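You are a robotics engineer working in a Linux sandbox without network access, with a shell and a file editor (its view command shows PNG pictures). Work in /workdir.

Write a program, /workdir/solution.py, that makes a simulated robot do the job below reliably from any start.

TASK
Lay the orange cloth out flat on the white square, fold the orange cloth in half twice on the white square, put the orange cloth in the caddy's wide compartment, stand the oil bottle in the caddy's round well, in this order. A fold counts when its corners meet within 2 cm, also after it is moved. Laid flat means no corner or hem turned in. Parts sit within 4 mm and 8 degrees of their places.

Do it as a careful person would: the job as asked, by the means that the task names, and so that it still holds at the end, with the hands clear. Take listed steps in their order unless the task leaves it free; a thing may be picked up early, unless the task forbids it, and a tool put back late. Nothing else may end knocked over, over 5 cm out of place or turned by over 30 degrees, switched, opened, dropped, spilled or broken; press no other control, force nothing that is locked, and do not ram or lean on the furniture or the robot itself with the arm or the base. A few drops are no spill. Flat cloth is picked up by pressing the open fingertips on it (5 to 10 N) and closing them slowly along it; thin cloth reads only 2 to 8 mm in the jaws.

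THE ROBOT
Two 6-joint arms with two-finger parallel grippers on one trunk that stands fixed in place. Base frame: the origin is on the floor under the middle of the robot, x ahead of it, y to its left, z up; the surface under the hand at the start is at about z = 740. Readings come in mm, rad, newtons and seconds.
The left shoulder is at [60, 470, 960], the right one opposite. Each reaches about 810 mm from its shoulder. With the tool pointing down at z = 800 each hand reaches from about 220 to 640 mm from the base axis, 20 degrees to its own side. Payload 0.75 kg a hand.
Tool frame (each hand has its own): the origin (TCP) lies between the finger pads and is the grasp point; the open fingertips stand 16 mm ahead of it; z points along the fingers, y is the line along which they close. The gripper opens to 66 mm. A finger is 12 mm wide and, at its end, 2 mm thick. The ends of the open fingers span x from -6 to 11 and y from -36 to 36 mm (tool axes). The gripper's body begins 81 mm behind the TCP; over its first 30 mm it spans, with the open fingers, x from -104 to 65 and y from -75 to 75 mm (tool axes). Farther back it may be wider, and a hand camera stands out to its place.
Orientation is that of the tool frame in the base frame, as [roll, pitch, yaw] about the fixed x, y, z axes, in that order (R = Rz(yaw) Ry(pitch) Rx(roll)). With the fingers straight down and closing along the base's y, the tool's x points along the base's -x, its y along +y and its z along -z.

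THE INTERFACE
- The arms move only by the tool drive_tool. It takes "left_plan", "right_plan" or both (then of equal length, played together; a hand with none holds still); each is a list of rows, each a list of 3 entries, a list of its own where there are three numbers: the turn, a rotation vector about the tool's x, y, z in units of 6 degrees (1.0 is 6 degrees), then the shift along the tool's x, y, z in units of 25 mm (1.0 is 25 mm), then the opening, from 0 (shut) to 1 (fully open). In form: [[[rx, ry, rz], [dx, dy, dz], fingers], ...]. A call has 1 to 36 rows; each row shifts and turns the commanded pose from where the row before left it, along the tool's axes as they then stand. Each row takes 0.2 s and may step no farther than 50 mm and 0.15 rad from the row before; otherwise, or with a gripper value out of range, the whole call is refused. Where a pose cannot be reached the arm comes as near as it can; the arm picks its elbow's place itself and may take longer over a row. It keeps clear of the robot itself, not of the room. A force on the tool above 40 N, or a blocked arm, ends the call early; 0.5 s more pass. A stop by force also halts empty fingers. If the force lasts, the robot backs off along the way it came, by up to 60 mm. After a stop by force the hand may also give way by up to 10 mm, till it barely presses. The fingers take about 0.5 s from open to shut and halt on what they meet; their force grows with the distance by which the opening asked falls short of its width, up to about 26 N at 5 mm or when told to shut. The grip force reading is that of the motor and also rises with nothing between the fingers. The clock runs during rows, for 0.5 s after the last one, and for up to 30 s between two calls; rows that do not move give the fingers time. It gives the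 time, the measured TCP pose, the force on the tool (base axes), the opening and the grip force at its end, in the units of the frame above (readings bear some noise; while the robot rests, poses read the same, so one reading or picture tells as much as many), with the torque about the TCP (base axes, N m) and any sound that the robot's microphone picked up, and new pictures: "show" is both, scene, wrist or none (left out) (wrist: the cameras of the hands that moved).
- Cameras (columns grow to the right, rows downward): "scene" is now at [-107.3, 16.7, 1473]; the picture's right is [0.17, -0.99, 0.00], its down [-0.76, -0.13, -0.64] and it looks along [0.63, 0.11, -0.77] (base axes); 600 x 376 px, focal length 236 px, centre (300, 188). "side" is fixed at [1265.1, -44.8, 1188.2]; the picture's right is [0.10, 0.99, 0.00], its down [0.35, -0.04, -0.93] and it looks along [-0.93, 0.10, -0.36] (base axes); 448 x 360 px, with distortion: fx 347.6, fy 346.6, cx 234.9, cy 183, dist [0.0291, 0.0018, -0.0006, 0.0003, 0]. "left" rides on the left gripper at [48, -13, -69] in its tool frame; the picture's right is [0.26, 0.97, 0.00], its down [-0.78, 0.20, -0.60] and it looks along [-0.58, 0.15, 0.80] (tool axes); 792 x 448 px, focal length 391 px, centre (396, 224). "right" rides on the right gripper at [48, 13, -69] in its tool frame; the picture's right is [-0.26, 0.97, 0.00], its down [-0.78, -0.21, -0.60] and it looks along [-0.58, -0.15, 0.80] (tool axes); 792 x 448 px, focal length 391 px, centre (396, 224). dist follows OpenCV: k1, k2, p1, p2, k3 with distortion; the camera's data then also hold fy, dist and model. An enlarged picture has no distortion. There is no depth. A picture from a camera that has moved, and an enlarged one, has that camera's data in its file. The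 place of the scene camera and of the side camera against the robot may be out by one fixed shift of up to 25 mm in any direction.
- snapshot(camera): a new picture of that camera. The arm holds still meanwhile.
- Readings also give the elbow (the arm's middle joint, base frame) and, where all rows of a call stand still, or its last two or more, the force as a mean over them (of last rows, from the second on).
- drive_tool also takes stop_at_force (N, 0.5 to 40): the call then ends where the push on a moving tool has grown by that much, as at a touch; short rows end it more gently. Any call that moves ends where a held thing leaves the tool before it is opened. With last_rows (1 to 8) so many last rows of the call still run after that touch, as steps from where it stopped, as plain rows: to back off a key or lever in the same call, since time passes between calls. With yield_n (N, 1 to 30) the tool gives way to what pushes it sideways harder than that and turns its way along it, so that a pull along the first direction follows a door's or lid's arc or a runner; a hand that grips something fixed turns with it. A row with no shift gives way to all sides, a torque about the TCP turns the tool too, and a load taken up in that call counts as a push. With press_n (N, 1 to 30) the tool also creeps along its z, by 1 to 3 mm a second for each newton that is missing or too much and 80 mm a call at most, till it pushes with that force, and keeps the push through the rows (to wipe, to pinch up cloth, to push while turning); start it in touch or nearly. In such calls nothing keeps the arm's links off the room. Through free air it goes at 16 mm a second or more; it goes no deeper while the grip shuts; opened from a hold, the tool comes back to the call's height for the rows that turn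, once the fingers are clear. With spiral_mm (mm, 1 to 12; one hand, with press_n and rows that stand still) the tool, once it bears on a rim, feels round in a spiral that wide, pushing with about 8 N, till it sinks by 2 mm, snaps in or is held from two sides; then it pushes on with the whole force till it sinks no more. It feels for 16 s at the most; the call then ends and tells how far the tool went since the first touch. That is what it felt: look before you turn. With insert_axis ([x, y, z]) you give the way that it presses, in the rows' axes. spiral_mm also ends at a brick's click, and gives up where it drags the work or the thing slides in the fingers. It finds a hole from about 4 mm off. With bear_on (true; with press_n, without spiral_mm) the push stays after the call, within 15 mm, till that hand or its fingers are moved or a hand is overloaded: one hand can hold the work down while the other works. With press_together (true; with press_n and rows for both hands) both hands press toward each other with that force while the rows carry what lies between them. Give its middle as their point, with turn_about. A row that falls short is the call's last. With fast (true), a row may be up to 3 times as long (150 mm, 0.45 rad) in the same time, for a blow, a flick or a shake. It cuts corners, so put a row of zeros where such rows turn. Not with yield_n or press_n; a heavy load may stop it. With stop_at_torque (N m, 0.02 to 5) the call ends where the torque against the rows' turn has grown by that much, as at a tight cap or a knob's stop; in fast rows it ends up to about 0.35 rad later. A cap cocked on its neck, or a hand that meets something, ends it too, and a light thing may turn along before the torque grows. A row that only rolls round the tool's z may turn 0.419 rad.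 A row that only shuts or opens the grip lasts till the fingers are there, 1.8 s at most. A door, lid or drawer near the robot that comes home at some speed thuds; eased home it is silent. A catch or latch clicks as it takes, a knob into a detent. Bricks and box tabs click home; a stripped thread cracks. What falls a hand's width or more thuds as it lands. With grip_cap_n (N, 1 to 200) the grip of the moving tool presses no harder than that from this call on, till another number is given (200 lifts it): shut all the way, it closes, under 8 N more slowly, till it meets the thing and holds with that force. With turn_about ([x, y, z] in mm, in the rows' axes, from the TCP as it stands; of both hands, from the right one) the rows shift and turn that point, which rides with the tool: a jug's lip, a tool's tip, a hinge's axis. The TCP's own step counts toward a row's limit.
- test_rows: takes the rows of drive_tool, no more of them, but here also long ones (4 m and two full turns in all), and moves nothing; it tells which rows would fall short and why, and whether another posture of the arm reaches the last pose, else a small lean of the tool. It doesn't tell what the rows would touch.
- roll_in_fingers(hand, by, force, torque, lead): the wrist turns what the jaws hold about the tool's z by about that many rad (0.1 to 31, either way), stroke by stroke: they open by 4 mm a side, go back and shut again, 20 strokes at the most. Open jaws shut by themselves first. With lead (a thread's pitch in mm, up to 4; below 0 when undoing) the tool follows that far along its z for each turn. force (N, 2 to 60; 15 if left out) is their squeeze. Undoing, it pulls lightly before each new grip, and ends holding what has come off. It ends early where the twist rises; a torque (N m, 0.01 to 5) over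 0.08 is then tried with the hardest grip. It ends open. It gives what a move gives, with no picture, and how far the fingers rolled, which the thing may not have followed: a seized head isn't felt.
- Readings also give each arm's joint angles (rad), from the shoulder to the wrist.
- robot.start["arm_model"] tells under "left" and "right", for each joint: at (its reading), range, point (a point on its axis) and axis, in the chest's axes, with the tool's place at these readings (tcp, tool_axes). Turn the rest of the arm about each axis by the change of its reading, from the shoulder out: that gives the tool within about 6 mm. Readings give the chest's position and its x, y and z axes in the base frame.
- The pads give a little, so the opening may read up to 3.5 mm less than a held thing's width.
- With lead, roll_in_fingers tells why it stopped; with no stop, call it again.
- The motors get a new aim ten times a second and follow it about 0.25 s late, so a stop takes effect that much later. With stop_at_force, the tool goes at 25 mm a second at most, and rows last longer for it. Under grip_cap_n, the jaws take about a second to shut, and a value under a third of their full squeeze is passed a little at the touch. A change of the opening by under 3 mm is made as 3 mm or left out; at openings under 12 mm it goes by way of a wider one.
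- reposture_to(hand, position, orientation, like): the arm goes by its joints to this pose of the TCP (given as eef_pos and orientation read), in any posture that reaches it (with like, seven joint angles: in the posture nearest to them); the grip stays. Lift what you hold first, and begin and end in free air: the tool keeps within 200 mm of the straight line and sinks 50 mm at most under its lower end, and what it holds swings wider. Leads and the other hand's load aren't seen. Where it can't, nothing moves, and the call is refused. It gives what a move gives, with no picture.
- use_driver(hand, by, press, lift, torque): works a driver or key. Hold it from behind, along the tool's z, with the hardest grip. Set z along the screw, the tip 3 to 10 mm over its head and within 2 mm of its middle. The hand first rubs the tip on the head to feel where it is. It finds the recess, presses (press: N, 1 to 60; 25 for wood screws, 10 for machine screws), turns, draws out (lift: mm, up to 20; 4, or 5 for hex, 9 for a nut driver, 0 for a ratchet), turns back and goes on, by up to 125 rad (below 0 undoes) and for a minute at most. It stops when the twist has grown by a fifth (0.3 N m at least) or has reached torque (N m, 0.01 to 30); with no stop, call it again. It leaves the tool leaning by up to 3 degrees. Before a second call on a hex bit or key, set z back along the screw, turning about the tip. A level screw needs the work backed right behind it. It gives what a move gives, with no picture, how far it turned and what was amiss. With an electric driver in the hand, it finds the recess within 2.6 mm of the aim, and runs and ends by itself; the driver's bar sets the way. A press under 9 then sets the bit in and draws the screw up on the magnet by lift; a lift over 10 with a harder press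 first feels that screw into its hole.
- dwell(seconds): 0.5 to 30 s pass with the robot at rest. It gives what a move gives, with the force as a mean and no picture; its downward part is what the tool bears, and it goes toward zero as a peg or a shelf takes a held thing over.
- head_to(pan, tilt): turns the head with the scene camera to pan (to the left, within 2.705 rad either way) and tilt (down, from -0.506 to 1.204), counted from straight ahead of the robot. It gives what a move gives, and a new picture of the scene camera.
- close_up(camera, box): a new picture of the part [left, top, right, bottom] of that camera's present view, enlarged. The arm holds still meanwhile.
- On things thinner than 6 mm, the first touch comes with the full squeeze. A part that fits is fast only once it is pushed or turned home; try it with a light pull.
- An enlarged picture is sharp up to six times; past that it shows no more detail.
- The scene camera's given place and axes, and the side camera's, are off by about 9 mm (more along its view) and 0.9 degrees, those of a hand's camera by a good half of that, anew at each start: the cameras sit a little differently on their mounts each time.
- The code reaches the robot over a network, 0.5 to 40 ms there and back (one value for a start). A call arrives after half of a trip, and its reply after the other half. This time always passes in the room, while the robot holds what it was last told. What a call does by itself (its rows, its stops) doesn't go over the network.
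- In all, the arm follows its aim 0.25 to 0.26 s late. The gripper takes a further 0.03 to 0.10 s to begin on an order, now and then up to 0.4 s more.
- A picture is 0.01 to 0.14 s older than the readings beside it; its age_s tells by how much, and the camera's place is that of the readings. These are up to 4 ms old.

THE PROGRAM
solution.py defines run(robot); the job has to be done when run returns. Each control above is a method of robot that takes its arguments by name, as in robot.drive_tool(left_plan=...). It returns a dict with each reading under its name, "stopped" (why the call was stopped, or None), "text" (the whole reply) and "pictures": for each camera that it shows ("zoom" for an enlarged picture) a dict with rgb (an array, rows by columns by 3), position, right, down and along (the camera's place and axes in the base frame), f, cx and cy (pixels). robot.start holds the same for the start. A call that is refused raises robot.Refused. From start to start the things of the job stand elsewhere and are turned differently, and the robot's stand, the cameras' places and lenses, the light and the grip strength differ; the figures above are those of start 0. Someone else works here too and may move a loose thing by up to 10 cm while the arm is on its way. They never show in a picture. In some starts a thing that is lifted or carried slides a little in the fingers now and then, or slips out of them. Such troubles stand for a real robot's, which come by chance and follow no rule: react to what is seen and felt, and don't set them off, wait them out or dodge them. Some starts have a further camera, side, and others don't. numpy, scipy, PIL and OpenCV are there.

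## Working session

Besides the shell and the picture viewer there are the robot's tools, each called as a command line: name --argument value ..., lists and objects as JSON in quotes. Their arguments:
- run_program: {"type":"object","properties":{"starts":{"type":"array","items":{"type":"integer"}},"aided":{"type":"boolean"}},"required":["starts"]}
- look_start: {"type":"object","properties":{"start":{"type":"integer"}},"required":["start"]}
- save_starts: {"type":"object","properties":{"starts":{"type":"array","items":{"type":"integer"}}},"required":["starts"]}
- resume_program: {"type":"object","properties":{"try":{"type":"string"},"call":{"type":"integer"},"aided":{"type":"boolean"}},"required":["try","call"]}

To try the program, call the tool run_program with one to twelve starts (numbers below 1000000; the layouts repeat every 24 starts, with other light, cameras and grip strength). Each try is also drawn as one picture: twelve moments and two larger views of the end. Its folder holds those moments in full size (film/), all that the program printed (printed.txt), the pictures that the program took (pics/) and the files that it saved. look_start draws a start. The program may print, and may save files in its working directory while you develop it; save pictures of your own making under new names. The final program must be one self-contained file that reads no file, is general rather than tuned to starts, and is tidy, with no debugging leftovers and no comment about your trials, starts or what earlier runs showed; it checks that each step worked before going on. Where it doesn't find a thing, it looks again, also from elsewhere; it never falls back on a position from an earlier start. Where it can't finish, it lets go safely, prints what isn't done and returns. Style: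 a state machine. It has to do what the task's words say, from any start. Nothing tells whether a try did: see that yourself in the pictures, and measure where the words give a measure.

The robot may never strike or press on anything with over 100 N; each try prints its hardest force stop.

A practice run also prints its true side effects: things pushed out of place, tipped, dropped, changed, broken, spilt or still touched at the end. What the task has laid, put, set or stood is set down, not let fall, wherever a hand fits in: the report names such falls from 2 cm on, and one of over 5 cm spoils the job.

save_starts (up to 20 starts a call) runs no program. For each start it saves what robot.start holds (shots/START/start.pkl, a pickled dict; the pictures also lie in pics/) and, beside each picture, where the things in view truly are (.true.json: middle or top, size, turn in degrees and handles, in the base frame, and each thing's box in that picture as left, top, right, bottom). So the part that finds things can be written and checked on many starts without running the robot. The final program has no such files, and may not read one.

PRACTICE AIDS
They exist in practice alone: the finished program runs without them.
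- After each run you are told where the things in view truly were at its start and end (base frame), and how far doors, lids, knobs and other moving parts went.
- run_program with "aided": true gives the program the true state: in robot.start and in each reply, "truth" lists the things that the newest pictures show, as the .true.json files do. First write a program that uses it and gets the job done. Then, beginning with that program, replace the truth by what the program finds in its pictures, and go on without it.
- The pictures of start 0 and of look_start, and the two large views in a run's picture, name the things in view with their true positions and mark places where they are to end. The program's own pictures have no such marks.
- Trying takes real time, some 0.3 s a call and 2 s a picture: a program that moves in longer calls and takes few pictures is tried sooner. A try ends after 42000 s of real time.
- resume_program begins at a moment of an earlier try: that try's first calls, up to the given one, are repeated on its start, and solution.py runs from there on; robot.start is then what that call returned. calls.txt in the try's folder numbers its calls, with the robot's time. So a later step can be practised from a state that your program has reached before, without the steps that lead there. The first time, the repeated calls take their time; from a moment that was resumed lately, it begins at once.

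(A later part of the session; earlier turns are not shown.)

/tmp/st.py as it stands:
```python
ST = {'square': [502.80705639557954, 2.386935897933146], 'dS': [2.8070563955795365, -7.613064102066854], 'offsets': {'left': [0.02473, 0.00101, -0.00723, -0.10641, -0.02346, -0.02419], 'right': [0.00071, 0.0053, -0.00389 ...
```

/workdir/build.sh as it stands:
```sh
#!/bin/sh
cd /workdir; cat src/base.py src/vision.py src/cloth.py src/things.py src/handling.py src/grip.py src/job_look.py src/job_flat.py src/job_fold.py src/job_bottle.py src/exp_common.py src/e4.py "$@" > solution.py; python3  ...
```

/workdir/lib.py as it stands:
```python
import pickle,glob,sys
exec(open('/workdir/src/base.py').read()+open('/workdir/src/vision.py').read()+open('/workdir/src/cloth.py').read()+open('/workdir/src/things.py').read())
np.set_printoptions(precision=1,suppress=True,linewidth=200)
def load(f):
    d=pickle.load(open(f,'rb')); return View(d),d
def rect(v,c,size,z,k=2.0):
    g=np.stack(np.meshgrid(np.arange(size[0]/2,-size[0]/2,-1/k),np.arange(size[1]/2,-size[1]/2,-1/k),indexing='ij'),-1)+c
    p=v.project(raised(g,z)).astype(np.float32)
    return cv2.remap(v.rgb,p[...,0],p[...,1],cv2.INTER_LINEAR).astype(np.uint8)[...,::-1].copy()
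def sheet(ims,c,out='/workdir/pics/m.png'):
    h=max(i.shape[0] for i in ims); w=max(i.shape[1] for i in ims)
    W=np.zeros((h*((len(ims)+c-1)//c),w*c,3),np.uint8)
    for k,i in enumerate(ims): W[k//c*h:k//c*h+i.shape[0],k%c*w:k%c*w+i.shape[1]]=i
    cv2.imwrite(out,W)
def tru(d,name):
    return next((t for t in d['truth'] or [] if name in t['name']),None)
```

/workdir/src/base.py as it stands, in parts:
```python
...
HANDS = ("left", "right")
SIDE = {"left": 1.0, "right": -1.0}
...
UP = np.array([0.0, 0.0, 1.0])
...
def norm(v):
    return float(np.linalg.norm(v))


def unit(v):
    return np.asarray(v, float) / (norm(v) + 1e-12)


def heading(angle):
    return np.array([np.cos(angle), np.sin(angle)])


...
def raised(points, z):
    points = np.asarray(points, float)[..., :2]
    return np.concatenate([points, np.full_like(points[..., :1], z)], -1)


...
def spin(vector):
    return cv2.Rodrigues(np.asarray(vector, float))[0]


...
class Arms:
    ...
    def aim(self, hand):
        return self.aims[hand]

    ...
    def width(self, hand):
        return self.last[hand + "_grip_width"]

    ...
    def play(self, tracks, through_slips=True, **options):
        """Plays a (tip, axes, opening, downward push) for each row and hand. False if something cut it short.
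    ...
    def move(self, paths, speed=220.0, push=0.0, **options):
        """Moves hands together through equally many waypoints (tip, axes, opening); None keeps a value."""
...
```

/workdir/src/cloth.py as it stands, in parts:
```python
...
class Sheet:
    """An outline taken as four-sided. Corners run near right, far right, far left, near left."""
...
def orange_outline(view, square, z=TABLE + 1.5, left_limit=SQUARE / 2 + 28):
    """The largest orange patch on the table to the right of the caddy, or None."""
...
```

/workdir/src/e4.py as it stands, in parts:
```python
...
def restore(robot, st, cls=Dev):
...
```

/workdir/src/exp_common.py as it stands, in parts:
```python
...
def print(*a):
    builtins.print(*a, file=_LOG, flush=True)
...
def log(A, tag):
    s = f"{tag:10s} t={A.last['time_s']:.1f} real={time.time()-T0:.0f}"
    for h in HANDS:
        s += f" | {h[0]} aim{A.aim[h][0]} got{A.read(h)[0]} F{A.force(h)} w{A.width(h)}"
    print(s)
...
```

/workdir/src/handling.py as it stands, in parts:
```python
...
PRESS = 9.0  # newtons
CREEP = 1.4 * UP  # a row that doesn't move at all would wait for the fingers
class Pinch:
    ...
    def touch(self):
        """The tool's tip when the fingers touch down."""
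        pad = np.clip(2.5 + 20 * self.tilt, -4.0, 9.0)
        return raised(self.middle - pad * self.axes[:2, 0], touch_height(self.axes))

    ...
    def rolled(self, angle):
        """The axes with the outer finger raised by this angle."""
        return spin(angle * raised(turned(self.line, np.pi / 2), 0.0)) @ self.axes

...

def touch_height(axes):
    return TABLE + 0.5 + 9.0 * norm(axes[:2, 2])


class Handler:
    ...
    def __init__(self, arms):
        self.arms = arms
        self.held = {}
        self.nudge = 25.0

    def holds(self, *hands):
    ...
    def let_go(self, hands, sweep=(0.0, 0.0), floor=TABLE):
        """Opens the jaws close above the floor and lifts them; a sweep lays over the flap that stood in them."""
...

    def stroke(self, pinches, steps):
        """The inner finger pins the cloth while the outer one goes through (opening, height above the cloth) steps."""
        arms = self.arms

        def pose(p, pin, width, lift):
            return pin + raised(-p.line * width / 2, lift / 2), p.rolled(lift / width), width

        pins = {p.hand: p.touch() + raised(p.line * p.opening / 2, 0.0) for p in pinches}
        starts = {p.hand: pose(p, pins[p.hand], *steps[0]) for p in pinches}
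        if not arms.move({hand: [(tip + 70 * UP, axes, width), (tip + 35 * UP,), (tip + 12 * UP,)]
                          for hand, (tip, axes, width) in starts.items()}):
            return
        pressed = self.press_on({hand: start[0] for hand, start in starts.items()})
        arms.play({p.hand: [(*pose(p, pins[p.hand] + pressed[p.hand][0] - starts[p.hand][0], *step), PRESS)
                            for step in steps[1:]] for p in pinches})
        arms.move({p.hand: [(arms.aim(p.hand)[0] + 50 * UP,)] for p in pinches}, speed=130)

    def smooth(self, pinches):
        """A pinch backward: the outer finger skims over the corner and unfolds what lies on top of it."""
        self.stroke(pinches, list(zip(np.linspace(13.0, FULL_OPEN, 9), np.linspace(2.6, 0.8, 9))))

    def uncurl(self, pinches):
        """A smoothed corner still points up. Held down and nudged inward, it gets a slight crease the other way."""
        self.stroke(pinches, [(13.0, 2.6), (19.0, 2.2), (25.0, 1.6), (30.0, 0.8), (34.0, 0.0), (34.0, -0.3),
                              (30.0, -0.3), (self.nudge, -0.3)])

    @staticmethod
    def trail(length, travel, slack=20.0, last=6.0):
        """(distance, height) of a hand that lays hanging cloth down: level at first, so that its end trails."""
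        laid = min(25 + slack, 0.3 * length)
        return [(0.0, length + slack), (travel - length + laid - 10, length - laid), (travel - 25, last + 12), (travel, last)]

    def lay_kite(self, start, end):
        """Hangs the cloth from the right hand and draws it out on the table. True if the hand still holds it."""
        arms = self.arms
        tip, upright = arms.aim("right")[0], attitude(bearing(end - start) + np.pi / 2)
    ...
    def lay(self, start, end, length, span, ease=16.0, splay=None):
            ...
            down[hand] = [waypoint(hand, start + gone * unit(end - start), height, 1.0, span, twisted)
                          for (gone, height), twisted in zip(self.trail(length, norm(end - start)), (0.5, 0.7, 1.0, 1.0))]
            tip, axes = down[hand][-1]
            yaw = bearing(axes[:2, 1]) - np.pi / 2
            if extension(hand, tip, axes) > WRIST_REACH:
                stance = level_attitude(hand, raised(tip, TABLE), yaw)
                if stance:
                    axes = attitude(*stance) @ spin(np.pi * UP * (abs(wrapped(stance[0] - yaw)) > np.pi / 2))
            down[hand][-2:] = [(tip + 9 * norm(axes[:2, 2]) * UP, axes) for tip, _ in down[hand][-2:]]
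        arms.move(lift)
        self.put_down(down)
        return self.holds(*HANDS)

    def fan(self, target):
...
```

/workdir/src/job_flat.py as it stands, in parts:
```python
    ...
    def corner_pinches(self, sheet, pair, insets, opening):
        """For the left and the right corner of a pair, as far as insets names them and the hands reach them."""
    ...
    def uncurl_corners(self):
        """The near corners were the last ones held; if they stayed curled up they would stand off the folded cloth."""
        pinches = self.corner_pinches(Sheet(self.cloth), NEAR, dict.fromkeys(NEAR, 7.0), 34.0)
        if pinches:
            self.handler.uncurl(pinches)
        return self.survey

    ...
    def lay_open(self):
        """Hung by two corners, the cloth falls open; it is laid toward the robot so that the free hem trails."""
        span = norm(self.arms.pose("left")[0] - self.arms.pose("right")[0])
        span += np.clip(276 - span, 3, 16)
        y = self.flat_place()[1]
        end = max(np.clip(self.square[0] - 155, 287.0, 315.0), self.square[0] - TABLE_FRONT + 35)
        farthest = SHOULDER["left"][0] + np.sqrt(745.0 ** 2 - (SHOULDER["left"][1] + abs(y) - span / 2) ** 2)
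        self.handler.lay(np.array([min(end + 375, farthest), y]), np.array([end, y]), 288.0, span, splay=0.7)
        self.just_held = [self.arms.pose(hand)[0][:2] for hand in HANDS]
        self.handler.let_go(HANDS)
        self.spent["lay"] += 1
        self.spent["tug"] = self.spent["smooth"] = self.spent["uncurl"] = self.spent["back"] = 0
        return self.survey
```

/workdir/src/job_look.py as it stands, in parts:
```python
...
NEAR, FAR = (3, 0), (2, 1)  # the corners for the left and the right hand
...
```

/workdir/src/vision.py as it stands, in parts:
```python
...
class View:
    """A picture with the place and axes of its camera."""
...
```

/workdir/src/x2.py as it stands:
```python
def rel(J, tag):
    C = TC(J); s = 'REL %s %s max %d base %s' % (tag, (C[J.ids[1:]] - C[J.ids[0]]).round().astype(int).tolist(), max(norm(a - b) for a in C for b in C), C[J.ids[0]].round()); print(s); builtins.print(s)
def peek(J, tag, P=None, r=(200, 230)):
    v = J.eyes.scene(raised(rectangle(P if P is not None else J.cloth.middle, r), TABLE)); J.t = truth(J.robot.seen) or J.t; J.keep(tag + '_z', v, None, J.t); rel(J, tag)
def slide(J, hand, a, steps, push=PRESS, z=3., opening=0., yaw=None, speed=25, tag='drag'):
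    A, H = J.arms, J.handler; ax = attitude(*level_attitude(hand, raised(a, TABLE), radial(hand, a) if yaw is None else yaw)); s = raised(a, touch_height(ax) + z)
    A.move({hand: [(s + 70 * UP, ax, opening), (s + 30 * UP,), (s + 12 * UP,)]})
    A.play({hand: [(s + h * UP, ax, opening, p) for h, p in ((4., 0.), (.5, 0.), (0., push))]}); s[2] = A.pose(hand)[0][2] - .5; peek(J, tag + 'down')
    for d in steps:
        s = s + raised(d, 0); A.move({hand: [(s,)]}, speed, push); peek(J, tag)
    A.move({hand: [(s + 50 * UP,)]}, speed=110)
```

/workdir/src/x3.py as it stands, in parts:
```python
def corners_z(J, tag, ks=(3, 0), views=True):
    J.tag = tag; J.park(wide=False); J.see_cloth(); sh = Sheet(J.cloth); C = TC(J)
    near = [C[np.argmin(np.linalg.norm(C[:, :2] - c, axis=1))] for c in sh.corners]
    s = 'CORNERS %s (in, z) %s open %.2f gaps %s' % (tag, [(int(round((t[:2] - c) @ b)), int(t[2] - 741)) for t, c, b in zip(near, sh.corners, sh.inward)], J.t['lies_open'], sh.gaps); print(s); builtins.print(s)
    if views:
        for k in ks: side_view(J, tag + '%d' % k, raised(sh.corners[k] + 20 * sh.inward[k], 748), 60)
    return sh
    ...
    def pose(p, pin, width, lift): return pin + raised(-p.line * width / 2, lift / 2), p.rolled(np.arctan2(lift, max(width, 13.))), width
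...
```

```bash
cd /workdir; mkdir -p old/v6; cp src/{base,vision,cloth,things,handling,grip,job_look,job_flat,job_fold,job_bottle,e4}.py old/v6/
python3 - <<'E'
import re
s=open('src/handling.py').read()
old=s[s.index("    def uncurl(self, pinches):"):s.index("    @staticmethod\n    def trail")]
new='''    def uncurl(self, p, reach=135.0):
        """Takes a corner that points up between the jaws, folds it over and bears down, which bends it the other way.

        The outer finger skims the table, so it passes over a corner that lies flat.
        """
        arms = self.arms
        corner = p.touch() + raised(p.line * p.opening / 2, 0.0)
        self.stroke([p], [(p.opening, 3.0), (p.opening - 5, 3.0), (13.0, 3.0), (0.0, 0.0), (0.0, 0.0)], lift_off=False)
        inward = raised(p.line, 0.0)
        if arms.width(p.hand) > 0.7:
            over = ((12, 30), (0.45 * reach, 60), (reach - 20, 40), (reach - 5, 14), (reach, 3.5), (reach - 10, 30), (0.45 * reach, 60))
            arms.move({p.hand: [(corner + gone * inward + height * UP, p.axes) for gone, height in over]
                       + [(corner + 16 * inward + 32 * UP, leant(p.axes, inward, 0.6))]}, speed=150)
        self.slip_off([p.hand])

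    def slip_off(self, hands):
        """Opens the leaning jaws and draws them back off the cloth."""
        paths = {}
        for hand in hands:
            tip, axes = self.arms.aim(hand)
            paths[hand] = [(tip + CREEP, None, 16.0), (tip, None, 26.0), (tip - 25 * axes[:, 2], None, 30.0), (tip - 40 * axes[:, 2] + 25 * UP,)]
            self.held.pop(hand, None)
        self.arms.move(paths, speed=110)

'''
s=s.replace(old,new)
s=s.replace('''    def stroke(self, pinches, steps):''','''    def stroke(self, pinches, steps, lift_off=True):''')
s=s.replace("p.rolled(lift / width), width","p.rolled(lift / max(width, 13.0)), width")
s=s.replace('''        arms.play({p.hand: [(*pose(p, pins[p.hand] + pressed[p.hand][0] - starts[p.hand][0], *step), PRESS)
                            for step in steps[1:]] for p in pinches})
        arms.move({p.hand: [(arms.aim(p.hand)[0] + 50 * UP,)] for p in pinches}, speed=130)
''','''        arms.play({p.hand: [(*pose(p, pins[p.hand] + pressed[p.hand][0] - starts[p.hand][0] + CREEP * (row == 3) * (not lift_off), *step), PRESS * (1 if lift_off else .5))
                            for row, step in enumerate(steps[1:])] for p in pinches})
        if lift_off:
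            arms.move({p.hand: [(arms.aim(p.hand)[0] + 50 * UP,)] for p in pinches}, speed=130)
''')
s=s.replace('''def touch_height(axes):''','''def leant(axes, toward, angle):
    """The axes with the fingers swung toward a level direction."""
    return spin(angle * np.cross(-UP, raised(unit(toward[:2]), 0.0))) @ axes


def touch_height(axes):''')
s=s.replace('''            down[hand][-2:] = [(tip + 9 * norm(axes[:2, 2]) * UP, axes) for tip, _ in down[hand][-2:]]
''','''            down[hand][-2:] = [(tip + 9 * norm(axes[:2, 2]) * UP, axes) for tip, _ in down[hand][-2:]]
            if splay and self.early:
                inward = heading(-SIDE[hand] * 0.6)
                down[hand][-2:] = [(tip + raised([back, 0], up), leant(axes, inward, lean)) for (tip, axes), back, up, lean in zip(down[hand][-2:], (35, 14), (55, 26), (0.55, 0.7))]
''')
s=s.replace("        self.nudge = 25.0\n","        self.early = True\n")
open('src/handling.py','w').write(s)
s=open('src/job_flat.py').read()
s=s.replace('''        pinches = self.corner_pinches(Sheet(self.cloth), NEAR, dict.fromkeys(NEAR, 7.0), 34.0)
        if pinches:
            self.handler.uncurl(pinches)
''','''        for pinch in self.corner_pinches(Sheet(self.cloth), NEAR, {self.which: 0.0}, 24.0):
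            self.handler.uncurl(pinch)
''')
s=s.replace('''        self.just_held = [self.arms.pose(hand)[0][:2] for hand in HANDS]
        self.handler.let_go(HANDS)
''','''        self.just_held = [self.arms.pose(hand)[0][:2] for hand in HANDS]
        self.handler.slip_off(HANDS) if self.handler.early else self.handler.let_go(HANDS)
''')
open('src/job_flat.py','w').write(s)
E
cat > src/r34.py <<'E'
def run(robot):
    J = restore(robot, ST); A, H = J.arms, J.handler; H.held = dict(left=None, right=None)
    step(J, J.lay_open)
    sh = corners_z(J, 'laid')
    J.flaps = [0, 3]; step(J, J.smooth_corners); sh = corners_z(J, 'smoothed'); builtins.print('smoothed call', J.robot.calls)
    J.which = 0; step(J, J.uncurl_corners); sh = corners_z(J, 'unc0', (0,))
    step(J, J.take_hem); step(J, J.lay_open); sh = corners_z(J, 'flipped')
    J.flaps = [0, 1, 2, 3]; step(J, J.smooth_corners); sh = corners_z(J, 'smoothed2'); builtins.print('smoothed call', J.robot.calls)
    J.which = 3; step(J, J.uncurl_corners); sh = corners_z(J, 'unc3', (3,))
    J.which = 0; step(J, J.uncurl_corners); sh = corners_z(J, 'unc0', (0,))
E
echo "START=27; SCOOP={}" > /tmp/v.py; ./mk.sh 033_start27 src/x1.py src/x2.py src/x3.py /tmp/v.py src/r34.py; grep -n "def side_view" -A14 src/x1.py
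```

```text
34:def side_view(J, tag, P, r=120):
35-    cam = J.robot.start['pictures'].get('side') if J.robot.start.get('pictures') else None
36-    cam = cam or J.robot.snapshot(camera='side')['pictures']['side']
37-    uv = proj(cam, P); k = cam['f'] * r / ((np.asarray(P) - cam['position']) @ cam['along'])
38-    rep = J.robot.close_up(camera='side', box=[int(uv[0] - k), int(uv[1] - .66 * k), int(uv[0] + k), int(uv[1] + .66 * k)])
39-    J.n += 1; cv2.imwrite(f'a{J.n:02d}_{tag}_z.jpg', rep['pictures']['zoom']['rgb'][..., ::-1])
40-def rolled(p, angle):
41-    """lower the outer finger"""
42-    p.axes = spin(raised(turned(p.line, np.pi / 2), 0) * -angle) @ p.axes
43-def finish_fold2(J, side=1):
44-    A, H = J.arms, J.handler
45-    t = {h: A.aim(h)[0] for h in HANDS}
46-    A.move({h: [(raised(t[h], TABLE + 40),)] for h in HANDS}); side_view(J, 'lifted', A.pose('left')[0], 90)
47-    end = np.array([max(J.square[0] - 165, 350.0), J.square[1] + np.clip(20 - J.square[1], -90, 90)])
48-    span = norm(A.pose("left")[0] - A.pose("right")[0])
```

resume_program --try "033_start27" --call 43 --aided true

```text
start 27: the program ran to its end; ended at 172 s after 84 calls; force stops 0; side effects: none; picture: runs/039_start27/film.png
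truly, at the start (base frame, mm): orange cloth middle [542.0, -361.0, 761.0], its own corners [[589.0, -368.0, 741.0], [554.0, -260.0, 742.0], [608.0, -356.0, 768.0], [467.0, -448.0, 741.0]], 19% lying open; white square top [500.0, 10.0, 740.0], turned -90.0 degrees; caddy's wide compartment top [475.0, 340.0, 746.0], turned -90.0 degrees; brown oil bottle middle [486.0, 499.0, 797.0], turned -95.0 degrees
truly, at the end (base frame, mm): orange cloth middle [436.0, 1.0, 741.0], its own corners [[300.0, -161.0, 746.0], [592.0, -146.0, 741.0], [573.0, 169.0, 741.0], [281.0, 141.0, 749.0]], 100% lying open; white square top [500.0, 10.0, 740.0], turned -90.0 degrees; caddy's wide compartment top [475.0, 340.0, 746.0], turned -90.0 degrees; brown oil bottle middle [486.0, 499.0, 797.0], turned -95.0 degrees; wooden care caddy middle [500.0, 340.0, 760.0], turned -90.0 degrees
CORNERS laid (in, z) [(16, 7), (1, 0), (-1, 0), (3, 1)] open 0.99 gaps [9.8 2.1 1.4 3. ]
CORNERS smoothed (in, z) [(4, 11), (1, 0), (-1, 0), (0, 0)] open 0.98 gaps [5.6 1.6 2.2 0.1]
smoothed call 25
CORNERS unc0 (in, z) [(4, 11), (1, 0), (0, 0), (0, 0)] open 0.99 gaps [5.9 2.4 2.4 0.7]
CORNERS flipped (in, z) [(1, 6), (-1, 0), (-2, 0), (18, 12)] open 1.00 gaps [ 3.   2.   0.5 10.8]
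CORNERS smoothed2 (in, z) [(-2, 5), (-4, 0), (-3, 0), (3, 12)] open 0.98 gaps [ 0.7 -0.9 -1.6  5.7]
smoothed call 64
CORNERS unc3 (in, z) [(-1, 5), (-3, 0), (-3, 0), (3, 8)] open 1.00 gaps [ 1.2 -0.3 -0.7  4.8]
CORNERS unc0 (in, z) [(-3, 5), (-3, 0), (-3, 0), (3, 8)] open 1.00 gaps [-0.1 -0.6 -1.5  4.5]
```

```bash
cd /workdir; cut -c1-200 runs/039_start27/log.txt | grep -v '^LOOK\|sheet sides' | head -70; cat zs.sh; ls runs/039_start27
```

```text
## lay_open 65.6 call 2
  lay<lay_open             t=66.5 | l [437.4   2.  782.7] lag[-0.5  0.8 -2.3] F[ 0 -2 -7] w2.0 | r [ 604.  -201.7  784.8] lag[ 0.4  1.8 -0.2] F[ 9  5 -6] w1.6
  lay<lay_open             t=69.9 | l [ 688.5  141.5 1063.3] lag[-1.5  0.2  0.3] F[ 22 -12   5] w2.0 | r [ 689.3 -139.8 1064.8] lag[-0.7  1.5  1.8] F[-2 -1 -6] w1.6
   hand->corners {'left': [385, 279, 13, 260], 'right': [276, 3, 286, 405]}
  put_down<lay             t=73.5 | l [329.3 139.5 775. ] lag[ 0.3 -1.8  2. ] F[2 0 3] w1.6 | r [ 329.8 -139.9  774.6] lag[0.8 1.4 1.7] F[2 2 2] w1.6
  slip_off<lay_open        t=75.3 | l [317.6 150.1 836.6] lag[-0.5  0.4  1.1] F[ 1 -1 -8] w30.0 | r [ 318.8 -150.4  835.4] lag[ 0.7 -0.7 -0.1] F[ 0  0 -6] w30.4
CORNERS laid (in, z) [(16, 7), (1, 0), (-1, 0), (3, 1)] open 0.99 gaps [9.8 2.1 1.4 3. ]
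## smooth_corners 79.3 call 14
  stroke<smooth            t=83.7 | l [343.3 117.7 757.4] lag[-0.4 -1.   2. ] F[ 2 -2  4] w14.0 | r [ 347.6 -107.3  755.9] lag[ 0.  -0.1  0.5] F[2 2 4] w14.4
  press_on<stroke          t=84.8 | l [343.2 118.2 742.7] lag[-0.4 -0.5 -0.7] F[ 4 -4  9] w13.7 | r [ 347.2 -107.6  743.9] lag[-0.4 -0.4  0.5] F[ 0  1 12] w13.7
  stroke<smooth            t=86.9 | l [327.1 134.5 741.4] lag[ 2.5 -2.6  0. ] F[ 9 -8  7] w65.9 | r [ 332.3 -122.5  742.4] lag[ 3.   3.8 -0.1] F[8 9 8] w65.9
  stroke<smooth            t=87.9 | l [323.4 136.8 791. ] lag[-1.1 -0.3 -0.3] F[ 1 -1 -6] w65.5 | r [ 329.3 -127.1  790.6] lag[ 0.1 -0.8 -1.9] F[ 0  0 -6] w65.9
CORNERS smoothed (in, z) [(4, 11), (1, 0), (-1, 0), (0, 0)] open 0.98 gaps [5.6 1.6 2.2 0.1]
## uncurl_corners 92.0 call 25
  stroke<uncurl            t=96.4 | r [ 321.1 -138.3  755.1] lag[-0.  -0.3  0.4] F[1 2 3] w23.8
  press_on<stroke          t=97.5 | r [ 321.  -138.   743.3] lag[-0.1  0.   0.6] F[ 3  2 12] w23.4
  stroke<uncurl            t=98.8 | r [ 328.  -130.8  741.7] lag[-1.5 -1.4 -1. ] F[ 3  4 11] w0.0
  slip_off<uncurl          t=100.5 | r [ 331.  -132.4  806.7] lag[-0.7 -0.8 -0.9] F[ 0  0 -7] w29.6
CORNERS unc0 (in, z) [(4, 11), (1, 0), (0, 0), (0, 0)] open 0.99 gaps [5.9 2.4 2.4 0.7]
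## take_hem 104.6 call 34
  PINCH [('l', [587.0, 146.0], 'yaw -0.89 tilt 0.21 askew 0.00 op 30', 3), ('r', [596.0, -142.0], 'yaw 0.99 tilt 0.27 askew 0.00 op 30', 7)]
  pinch<logged_pinch       t=107.1 | l [589.1 141.9 754.1] lag[-2.3  1.3 -0.3] F[-9  4  4] w31.6 | r [ 600.1 -135.5  755.6] lag[-0.5  0.5  0.7] F[4 3 3] w29.6
  press_on<shut_on         t=108.7 | l [589.5 141.  742.5] lag[-1.9  0.4  0.1] F[-11   7   9] w28.5 | r [ 599.3 -135.6  742.7] lag[-1.3  0.4 -0.2] F[-2 -2 10] w29.6
  shut_on<pinch            t=110.7 | l [584.4 135.2 742.8] lag[4.6 4.1 1.5] F[16 -8 10] w2.3 | r [ 591.6 -130.3  742.6] lag[ 3.5 -2.6  1.2] F[16  9  8] w1.6
## lay_open 110.7 call 37
  lay<lay_open             t=111.6 | l [584.1 127.4 784.1] lag[-0.6  0.2 -0.9] F[ 0  1 -5] w2.3 | r [ 591.  -123.3  783.9] lag[-0.3 -1.  -1.1] F[ 0  0 -6] w1.6
  lay<lay_open             t=115.2 | l [ 686.8  133.9 1061.1] lag[-3.2 -4.1 -1.9] F[ 3 -1 -6] w2.3 | r [ 687.3 -133.3 1061.6] lag[-2.7  4.7 -1.4] F[ 4  2 -5] w1.6
   hand->corners {'left': [280, 387, 275, 11], 'right': [16, 280, 410, 278]}
  put_down<lay             t=118.8 | l [327.5 135.4 776. ] lag[-1.5 -2.6  2.8] F[ 1 -4  2] w2.7 | r [ 328.1 -135.8  775.2] lag[-0.9  2.2  2. ] F[0 1 2] w1.6
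  slip_off<lay_open        t=120.6 | l [318.1 147.5 835.8] lag[-0.6  0.4  0. ] F[-1  1 -7] w30.4 | r [ 318.7 -147.4  835.2] lag[-0.1 -0.3 -0.6] F[ 0  1 -7] w29.6
CORNERS flipped (in, z) [(1, 6), (-1, 0), (-2, 0), (18, 12)] open 1.00 gaps [ 3.   2.   0.5 10.8]
## smooth_corners 124.7 call 49
  stroke<smooth            t=128.9 | l [334.7 103.9 756.9] lag[-0.1 -0.3  1.5] F[ 0 -1  3] w14.4 | r [ 356.9 -127.9  754.8] lag[-0.7  0.4  1. ] F[2 1 4] w14.4
  press_on<stroke          t=130.0 | l [334.6 104.7 743. ] lag[-0.1  0.5 -0.4] F[-2  5 10] w14.0 | r [ 357.1 -127.6  742.6] lag[-0.5  0.6  0.8] F[ 4  4 11] w14.4
  stroke<smooth            t=132.2 | l [318.  119.3 741.5] lag[ 3.3 -2.2 -0.1] F[ 8 -8  7] w65.9 | r [ 342.1 -145.   740.9] lag[ 1.7  3.3 -0.3] F[7 9 7] w65.9
  stroke<smooth            t=133.1 | l [313.8 121.7 790.5] lag[-0.9  0.2 -1.1] F[-1  0 -6] w65.9 | r [ 339.3 -148.3  790. ] lag[-1.   0.  -1.2] F[-1  0 -7] w65.5
  stroke<smooth            t=136.7 | l [553.8 121.9 754.4] lag[-1.8  1.7 -0.7] F[-6  7  3] w13.3 | r [ 566.4 -105.5  753.3] lag[-2.7 -1.3 -2.7] F[-8 -7  4] w12.9
  press_on<stroke          t=137.8 | l [554.3 122.2 743.2] lag[-1.3  2.   0.1] F[-6  5  9] w12.9 | r [ 568.2 -105.   743.9] lag[-0.9 -0.8 -0.2] F[ 5  5 12] w12.5
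  stroke<smooth            t=139.9 | l [565.1 134.2 741.5] lag[-8.  -5.8 -0.2] F[-13   9  12] w65.9 | r [ 580.7 -115.9  742.2] lag[-8.3  5.7 -0.2] F[-15  -8  12] w65.9
  stroke<smooth            t=140.8 | l [572.8 139.2 791.2] lag[-0.3 -0.8 -0.5] F[ 1  0 -6] w65.9 | r [ 588.8 -122.7  791.1] lag[-0.2 -1.1 -1.4] F[ 0  0 -7] w65.9
CORNERS smoothed2 (in, z) [(-2, 5), (-4, 0), (-3, 0), (3, 12)] open 0.98 gaps [ 0.7 -0.9 -1.6  5.7]
## uncurl_corners 142.8 call 64
  stroke<uncurl            t=146.9 | l [302.9 131.6 756.2] lag[-0.7 -0.7  1.5] F[ 3 -2  2] w24.2
  press_on<stroke          t=148.1 | l [301.6 132.9 742.5] lag[-2.1  0.5 -0.2] F[ 1 -1  9] w23.8
  stroke<uncurl            t=149.4 | l [309.7 124.3 740.7] lag[-2.9 -0.1 -1.2] F[ 2 -4  9] w2.0
  uncurl<uncurl_corners    t=153.2 | l [323.9 112.5 774.3] lag[-0.8 -1.3  1.1] F[ 6 -8 -7] w2.0
  slip_off<uncurl          t=155.1 | l [313.7 124.3 836.7] lag[-0.9 -0.2  1.3] F[ 2 -2 -6] w30.4
CORNERS unc3 (in, z) [(-1, 5), (-3, 0), (-3, 0), (3, 8)] open 1.00 gaps [ 1.2 -0.3 -0.7  4.8]
## uncurl_corners 159.1 call 74
  stroke<uncurl            t=163.4 | r [ 317.8 -151.9  756.1] lag[-1.4 -0.6  1.4] F[0 1 4] w24.2
  press_on<stroke          t=164.6 | r [ 317.9 -151.4  743.3] lag[-1.2 -0.1  0.7] F[ 1  1 11] w23.8
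  stroke<uncurl            t=165.9 | r [ 324.9 -143.9  741.6] lag[-2.1 -1.6 -1.2] F[ 3  3 11] w0.0
  slip_off<uncurl          t=167.6 | r [ 328.2 -144.6  806.3] lag[-0.9 -0.6 -1.4] F[-1  0 -7] w29.6
CORNERS unc0 (in, z) [(-3, 5), (-3, 0), (-3, 0), (3, 8)] open 1.00 gaps [-0.1 -0.6 -1.5  4.5]
#!/bin/sh
cd /workdir; python3 - "$@" <<'P'
from lib import *
import os
ims=[]; W=int(os.environ.get('W',450))
for r in sys.argv[1:]:
  for f in sorted(glob.glob(f'runs/{r}*/a*{os.environ.get("P","_z")}*.jpg')):
    i=cv2.imread(f); q=min(W/i.shape[1],.66*W/i.shape[0]); i=cv2.resize(i,None,fx=q,fy=q,interpolation=cv2.INTER_AREA); cv2.putText(i,f[5:8]+f[14:].replace('/',' ')[:-4],(2,12),0,.45,(255,0,0),1); ims.append(i)
sheet(ims,min(len(ims),1800//W))
P
a01_hang.jpg
a02_laid.jpg
a03_laid3_z.jpg
a04_laid0_z.jpg
a05_smoothed.jpg
a06_smoothed3_z.jpg
a07_smoothed0_z.jpg
a08_unc0.jpg
a09_unc00_z.jpg
a10_hang.jpg
a11_flipped.jpg
a12_flipped3_z.jpg
a13_flipped0_z.jpg
a14_smoothed2.jpg
a15_smoothed23_z.jpg
a16_smoothed20_z.jpg
a17_unc3.jpg
a18_unc33_z.jpg
a19_unc0.jpg
a20_unc00_z.jpg
calls.txt
film
film.png
log.txt
pics
printed.txt
solution.py
v01_hang.pkl
v02_laid.pkl
v05_smoothed.pkl
v08_unc0.pkl
v10_hang.pkl
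v11_flipped.pkl
v14_smoothed2.pkl
v17_unc3.pkl
v19_unc0.pkl
```

```bash
cd /workdir; W=400 ./zs.sh 039
```

```text
(no output)
```

View /workdir/pics/m.png

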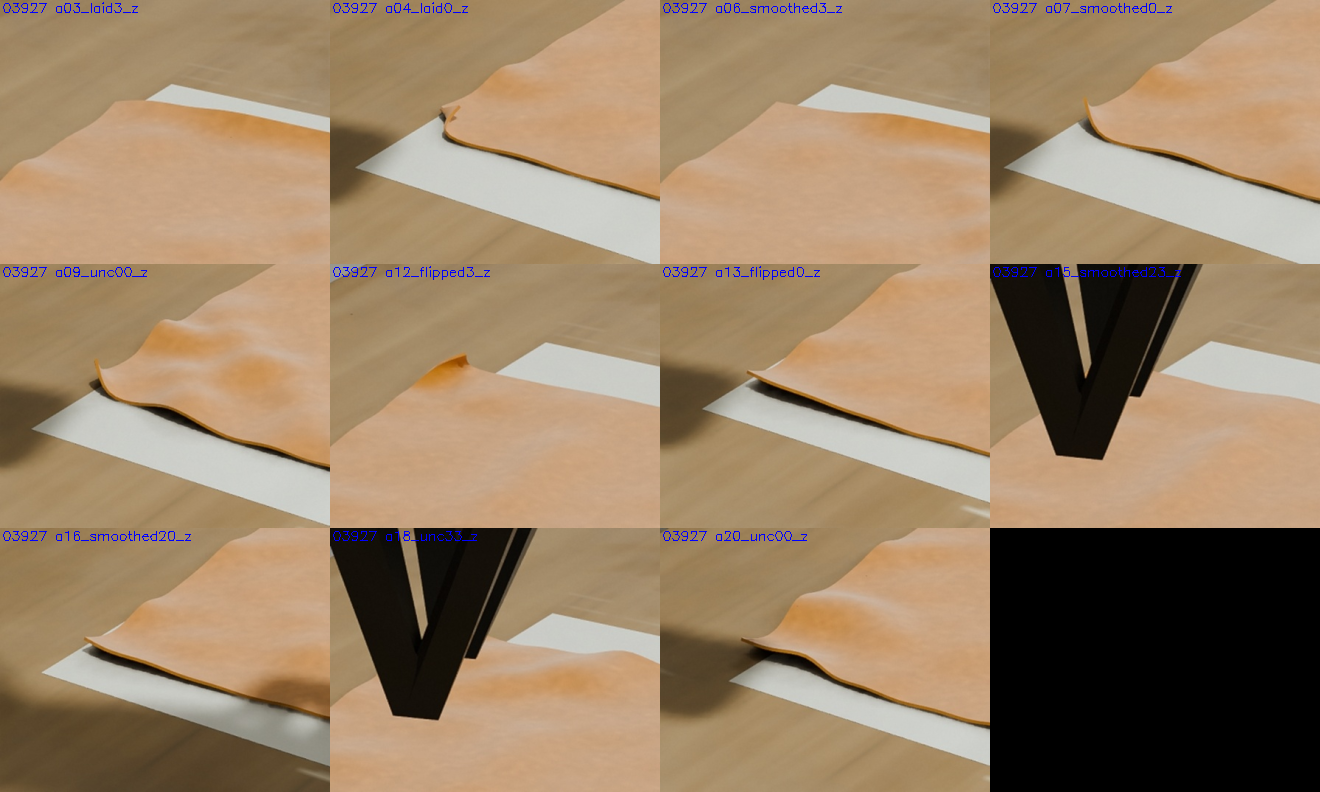

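```bash
cd /workdir
sed -n 1,40p lib.py; cat > an42.py <<'E'
from lib import *
import re
exec(open('src/base.py').read()); exec(open('src/vision.py').read()); exec(open('src/cloth.py').read())
for d in sorted(sum([glob.glob(f'runs/{r}_start*') for r in sys.argv[1:]], [])):
    L = open(d + '/log.txt').read().split('\n'); acts = []; out = []
    for l in L:
        if l.startswith('## '): acts.append(l.split()[1])
        m = re.match(r'LOOK (\d+) (survey)\b', l)
        if m:
            p = pickle.load(open(f'{d}/v{int(m.group(1)):02d}_{m.group(2)}.pkl', 'rb')); v = View(p); o = orange_outline(v, p['square'])
            a = ''.join({'take_tip': 'K', 'take_hem': 'H', 'take_apex': 'A', 'lay_open': 'L', 'smooth_corners': 's', 'uncurl_corners': 'u', 'tug': 't'}.get(x, '') for x in acts); acts = []
            if o is None or not p['truth'] or o.area < .8 * 9e4: out.append(f'{a}:{o.area / 9e4 if o else 0:.2f}'); continue
            sh = Sheet(o); C = np.array(p['truth']['own_corners']) + np.r_[p['dS'], 0]
            near = [C[np.argmin(np.linalg.norm(C[:, :2] - c, axis=1))] for c in sh.corners]
            out.append(f"{a}:{p['truth']['lies_open']:.2f}[" + ' '.join('%d/%d' % (norm(t[:2] - c) * np.sign((t[:2] - c) @ b), t[2] - 741) for t, c, b in zip(near, sh.corners, sh.inward)) + ']')
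    print(d[5:], ' '.join(out))
E
python3 an42.py 033 028
```

```text
import pickle,glob,sys
exec(open('/workdir/src/base.py').read()+open('/workdir/src/vision.py').read()+open('/workdir/src/cloth.py').read()+open('/workdir/src/things.py').read())
np.set_printoptions(precision=1,suppress=True,linewidth=200)
def load(f):
    d=pickle.load(open(f,'rb')); return View(d),d
def rect(v,c,size,z,k=2.0):
    g=np.stack(np.meshgrid(np.arange(size[0]/2,-size[0]/2,-1/k),np.arange(size[1]/2,-size[1]/2,-1/k),indexing='ij'),-1)+c
    p=v.project(raised(g,z)).astype(np.float32)
    return cv2.remap(v.rgb,p[...,0],p[...,1],cv2.INTER_LINEAR).astype(np.uint8)[...,::-1].copy()
def sheet(ims,c,out='/workdir/pics/m.png'):
    h=max(i.shape[0] for i in ims); w=max(i.shape[1] for i in ims)
    W=np.zeros((h*((len(ims)+c-1)//c),w*c,3),np.uint8)
    for k,i in enumerate(ims): W[k//c*h:k//c*h+i.shape[0],k%c*w:k%c*w+i.shape[1]]=i
    cv2.imwrite(out,W)
def tru(d,name):
    return next((t for t in d['truth'] or [] if name in t['name']),None)
028_start10 :0.23 KKKKAL:0.97[11/0 2/0 27/0 19/0] s:0.98[2/-4 1/0 21/0 6/0] s:0.98[2/-4 1/0 19/0 5/0] HL:0.97[0/0 -1/0 25/0 8/0] s:0.97[0/0 -1/0 25/0 7/0] s:0.97[0/0 -1/0 24/0 6/0] H:0.98[-1/0 -3/0 29/0 7/0] H:0.96[-9/0 -3/0 28/0 22/0] H:0.96[-14/0 -4/0 30/0 15/0] HL:0.96[8/0 -2/0 28/0 18/0] s:0.99[0/0 -3/0 26/0 5/0]
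028_start11 :0.30 KKAL:0.97[1/5 0/0 43/0 2/4] HL:0.98[29/10 -4/0 3/0 45/7] HL:0.98[21/17 22/2 53/0 11/15] HL:0.97[28/4 4/1 1/0 44/5] HL:0.96[17/20 26/7 50/0 9/17] HL:0.96[26/4 10/9 3/0 44/7] K:0.46
028_start12 :0.24 KAL:0.89[2/12 -1/0 1/0 7/10] HL:0.99[11/14 12/9 1/0 17/7] s:0.98[2/10 6/11 -4/0 7/9] tHL:0.99[12/6 -4/0 7/0 7/8] s:0.98[4/0 -4/0 3/0 -7/3] tHL:0.99[9/12 9/9 -1/0 10/11] s:0.98[2/9 6/7 -4/0 4/9] tHL:0.97[8/7 -4/0 7/0 18/22] s:0.97[-3/0 -4/0 2/0 -4/8] t:1.00[-1/0 -8/0 4/0 4/9]
028_start14 :0.28 KKAL:0.98[1/7 -1/0 5/0 16/0] s:0.96[-2/0 0/0 4/0 15/0] t:0.99[-4/0 -2/0 4/0 16/0] t:1.00[-3/0 -3/0 3/0 16/0]
028_start16 :0.27 KAL:0.99[6/10 4/0 4/0 8/0] s:0.98[3/8 4/0 5/0 0/0] s:0.98[-4/8 4/0 4/1 -1/0] HL:0.99[15/15 -1/0 2/11 18/8] s:0.98[9/10 -1/0 1/11 7/9] t:1.00[6/10 -2/0 2/10 5/9]
028_start21 :0.19 KKKKAKAKKKK:0.48
028_start3 :0.24 KKAL:0.56 KKAL:0.96[33/14 -1/2 25/0 36/0] HL:0.97[3/9 42/0 48/22 31/10] HL:0.95[42/13 3/0 29/0 21/0] HL:0.96[9/11 46/0 43/18 34/8] HL:0.95[42/18 5/0 34/0 23/0] HL:0.96[7/13 51/0 35/21 36/7]
028_start5 :0.24 KKKKKKKAL:0.97[0/5 19/0 -3/0 19/0] s:0.96[-3/4 20/0 -9/0 4/0] s:0.96[-3/4 20/0 -10/0 4/0] HL:0.33
028_start6 :0.29 KKAL:0.77 HKAL:0.92[25/11 17/8 0/3 2/7] s:0.91[-3/9 -4/10 -4/4 -4/6] HL:0.98[-3/0 2/0 -1/0 11/14] s:0.96[-1/0 -2/0 0/0 -5/7] t:0.96[-2/0 -10/0 0/0 4/8]
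028_start7 :0.31 KKAKKKAL:0.84[19/16 53/2 4/12 3/6] HL:0.89[31/0 17/9 7/3 3/0] HL:0.97[10/0 -1/1 6/5 26/14] s:0.96[8/0 -1/1 4/5 9/11] s:0.96[8/0 -1/1 4/5 7/10] t:0.98[5/0 -2/1 5/4 7/10]
028_start8 :0.20 KKKKAKAL:0.79 HL:1.00[17/8 4/8 6/0 6/0] s:0.96[4/6 1/8 6/0 -8/0] s:0.96[4/6 1/8 7/0 -7/0]
028_start9 :0.24 KKAL:0.64 H:0.63 H:0.63
033_start24 :0.25 KKKKAL:0.67 HL:0.65 HKAL:0.97[3/6 21/4 12/0 8/7] s:0.96[-5/4 14/2 4/0 4/6] u:0.97[4/4 14/3 4/0 2/0] :0.28 KKKK:0.40
033_start25 :0.23 KKKAL:0.87[-17/22 -1/0 1/0 8/8] s:0.87[-15/19 -3/0 -2/0 9/8] HL:0.98[12/11 10/12 6/0 17/8] s:0.97[0/10 2/7 5/0 6/12] u:0.98[5/9 3/7 6/0 3/6] t:0.99[5/8 2/7 4/0 3/7]
033_start26 :0.21 KAL:0.96[24/15 0/0 1/0 66/3] s:0.95[7/11 1/0 1/0 54/0] s:0.95[7/11 0/0 0/0 55/0] HL:0.99[11/11 2/0 4/13 35/16] s:0.97[9/9 -2/0 -1/11 11/14] s:0.97[9/9 -2/0 -1/11 11/14] HL:1.00[18/11 3/0 6/0 3/0] s:0.98[5/10 -3/0 5/0 2/0] u:0.99[4/2 -4/0 5/0 6/0] t:0.99[3/3 -4/0 6/0 3/0]
033_start27 :0.24 KAL:0.98[17/7 -1/0 3/0 5/0] s:0.96[4/12 -2/0 0/0 -1/0] s:0.96[-6/11 -1/0 0/0 0/0] u:0.97[5/7 -2/0 0/0 6/0] t:0.98[3/7 -1/0 -1/0 4/0] t:0.99[3/7 1/0 -1/0 4/0]
033_start28 :0.29 KKAL:0.87[44/0 87/0 6/0 3/0] s:0.86[45/0 74/0 3/0 -3/0] s:0.86[45/0 69/0 3/0 -3/0] HL:0.92[1/7 42/13 -2/5 26/14] s:0.94[-6/4 5/15 -2/7 0/11] u:0.96[-2/3 6/15 -2/7 -1/2] t:0.97[-4/7 -5/14 -3/6 0/4]
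033_start29 :0.24 KAL:0.80[42/0 1/0 -2/3 5/6] HL:0.42 KKAL:0.99[29/16 5/0 -1/0 9/9] s:0.98[5/12 5/0 -2/0 5/2] u:0.99[5/8 5/0 -2/0 8/3] t:0.98[6/9 13/0 -1/0 7/3] t:0.99[6/8 9/0 -3/0 6/3]
033_start32 :0.22 KKKKAL:0.98[7/11 15/10 -2/0 12/0] s:0.97[3/5 5/11 -2/0 10/0] s:0.97[3/5 5/11 -2/0 7/0] HL:0.99[3/4 10/13 3/0 7/0] s:0.97[3/4 6/12 1/0 7/0] s:0.97[3/4 7/12 1/0 6/0] HL:0.98[3/5 9/12 9/0 6/0] s:0.97[3/5 7/11 3/0 7/0] s:0.96[-3/5 8/11 3/0 5/0] HL:0.98[2/0 3/0 12/7 13/12] s:0.98[-1/0 5/0 6/8 0/9] u:0.98[2/0 4/0 6/8 5/7]
033_start34 :0.24 KKAL:0.99[11/16 1/0 6/0 13/0] s:0.97[6/13 0/0 8/0 14/0] s:0.97[6/13 0/0 8/0 12/0] HL:0.99[30/11 3/0 12/8 4/13] s:0.98[12/15 2/0 -4/8 -1/7] s:0.99[11/15 3/0 -4/8 -1/7] HL:0.99[10/12 31/0 -3/1 4/1] s:0.98[8/8 27/0 -6/2 2/2] s:0.98[7/8 27/0 -5/2 2/2] HL:0.98[33/8 5/3 6/5 15/17] s:0.98[13/16 1/4 -4/2 4/10] s:0.97[10/16 1/4 -4/2 -2/10] HL:0.97[14/19 3/0 -3/0 18/19] s:0.97[0/10 1/0 -7/0 0/8] u:0.98[12/10 2/0 -3/0 1/8] t:0.97[4/10 4/0 10/0 -1/8]
033_start35 :0.30
033_start37 :0.26 KKAL:0.98[33/14 8/15 0/0 3/3] s:0.96[7/14 7/11 -5/1 -2/1] u:0.97[9/9 7/11 -5/0 3/0] t:0.98[9/9 8/12 -5/0 2/1] s:0.98[5/11 8/12 -4/0 2/1] t:0.97[6/11 9/12 -3/0 1/0] HL:1.00[5/0 3/0 1/3 15/8] s:0.98[-3/0 3/0 -2/1 8/7] u:0.99[5/0 3/0 -1/1 10/5] t:1.00[4/0 1/0 -2/1 7/6] t:1.00[4/0 1/0 -3/1 7/6]
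033_start39 :0.21 KKKAL:0.98[4/4 0/1 -2/0 18/0] s:0.94[-5/1 -2/0 -4/0 10/0] s:0.94[-5/1 -3/0 -3/0 12/0] HL:0.99[18/9 -2/0 10/12 8/8] s:0.96[5/11 -5/0 -2/11 -6/3] u:0.97[4/7 -5/0 -1/11 -3/2]
033_start44 :0.23 KKKKKKAL:0.61 HL:0.95[23/15 2/0 18/0 34/31] s:0.95[6/7 2/0 14/0 -3/2] u:0.96[10/6 2/0 15/0 5/2] t:0.97[9/6 8/0 15/0 3/1] s:0.97[9/6 -4/0 15/0 4/1] HL:0.94[30/7 3/0 5/1 29/8] s:0.94[-5/12 -2/0 3/1 14/16] s:0.94[-6/12 -3/0 4/1 12/16] HL:0.97[14/7 2/0 15/0 15/14] s:0.96[9/7 3/0 -3/0 9/10] u:0.98[7/7 2/0 -1/0 11/10] t:0.98[9/7 9/0 -1/0 7/10] :0.87[8/7 4/0 0/0 5/9] HL:0.98[12/19 1/0 4/0 25/8]
```

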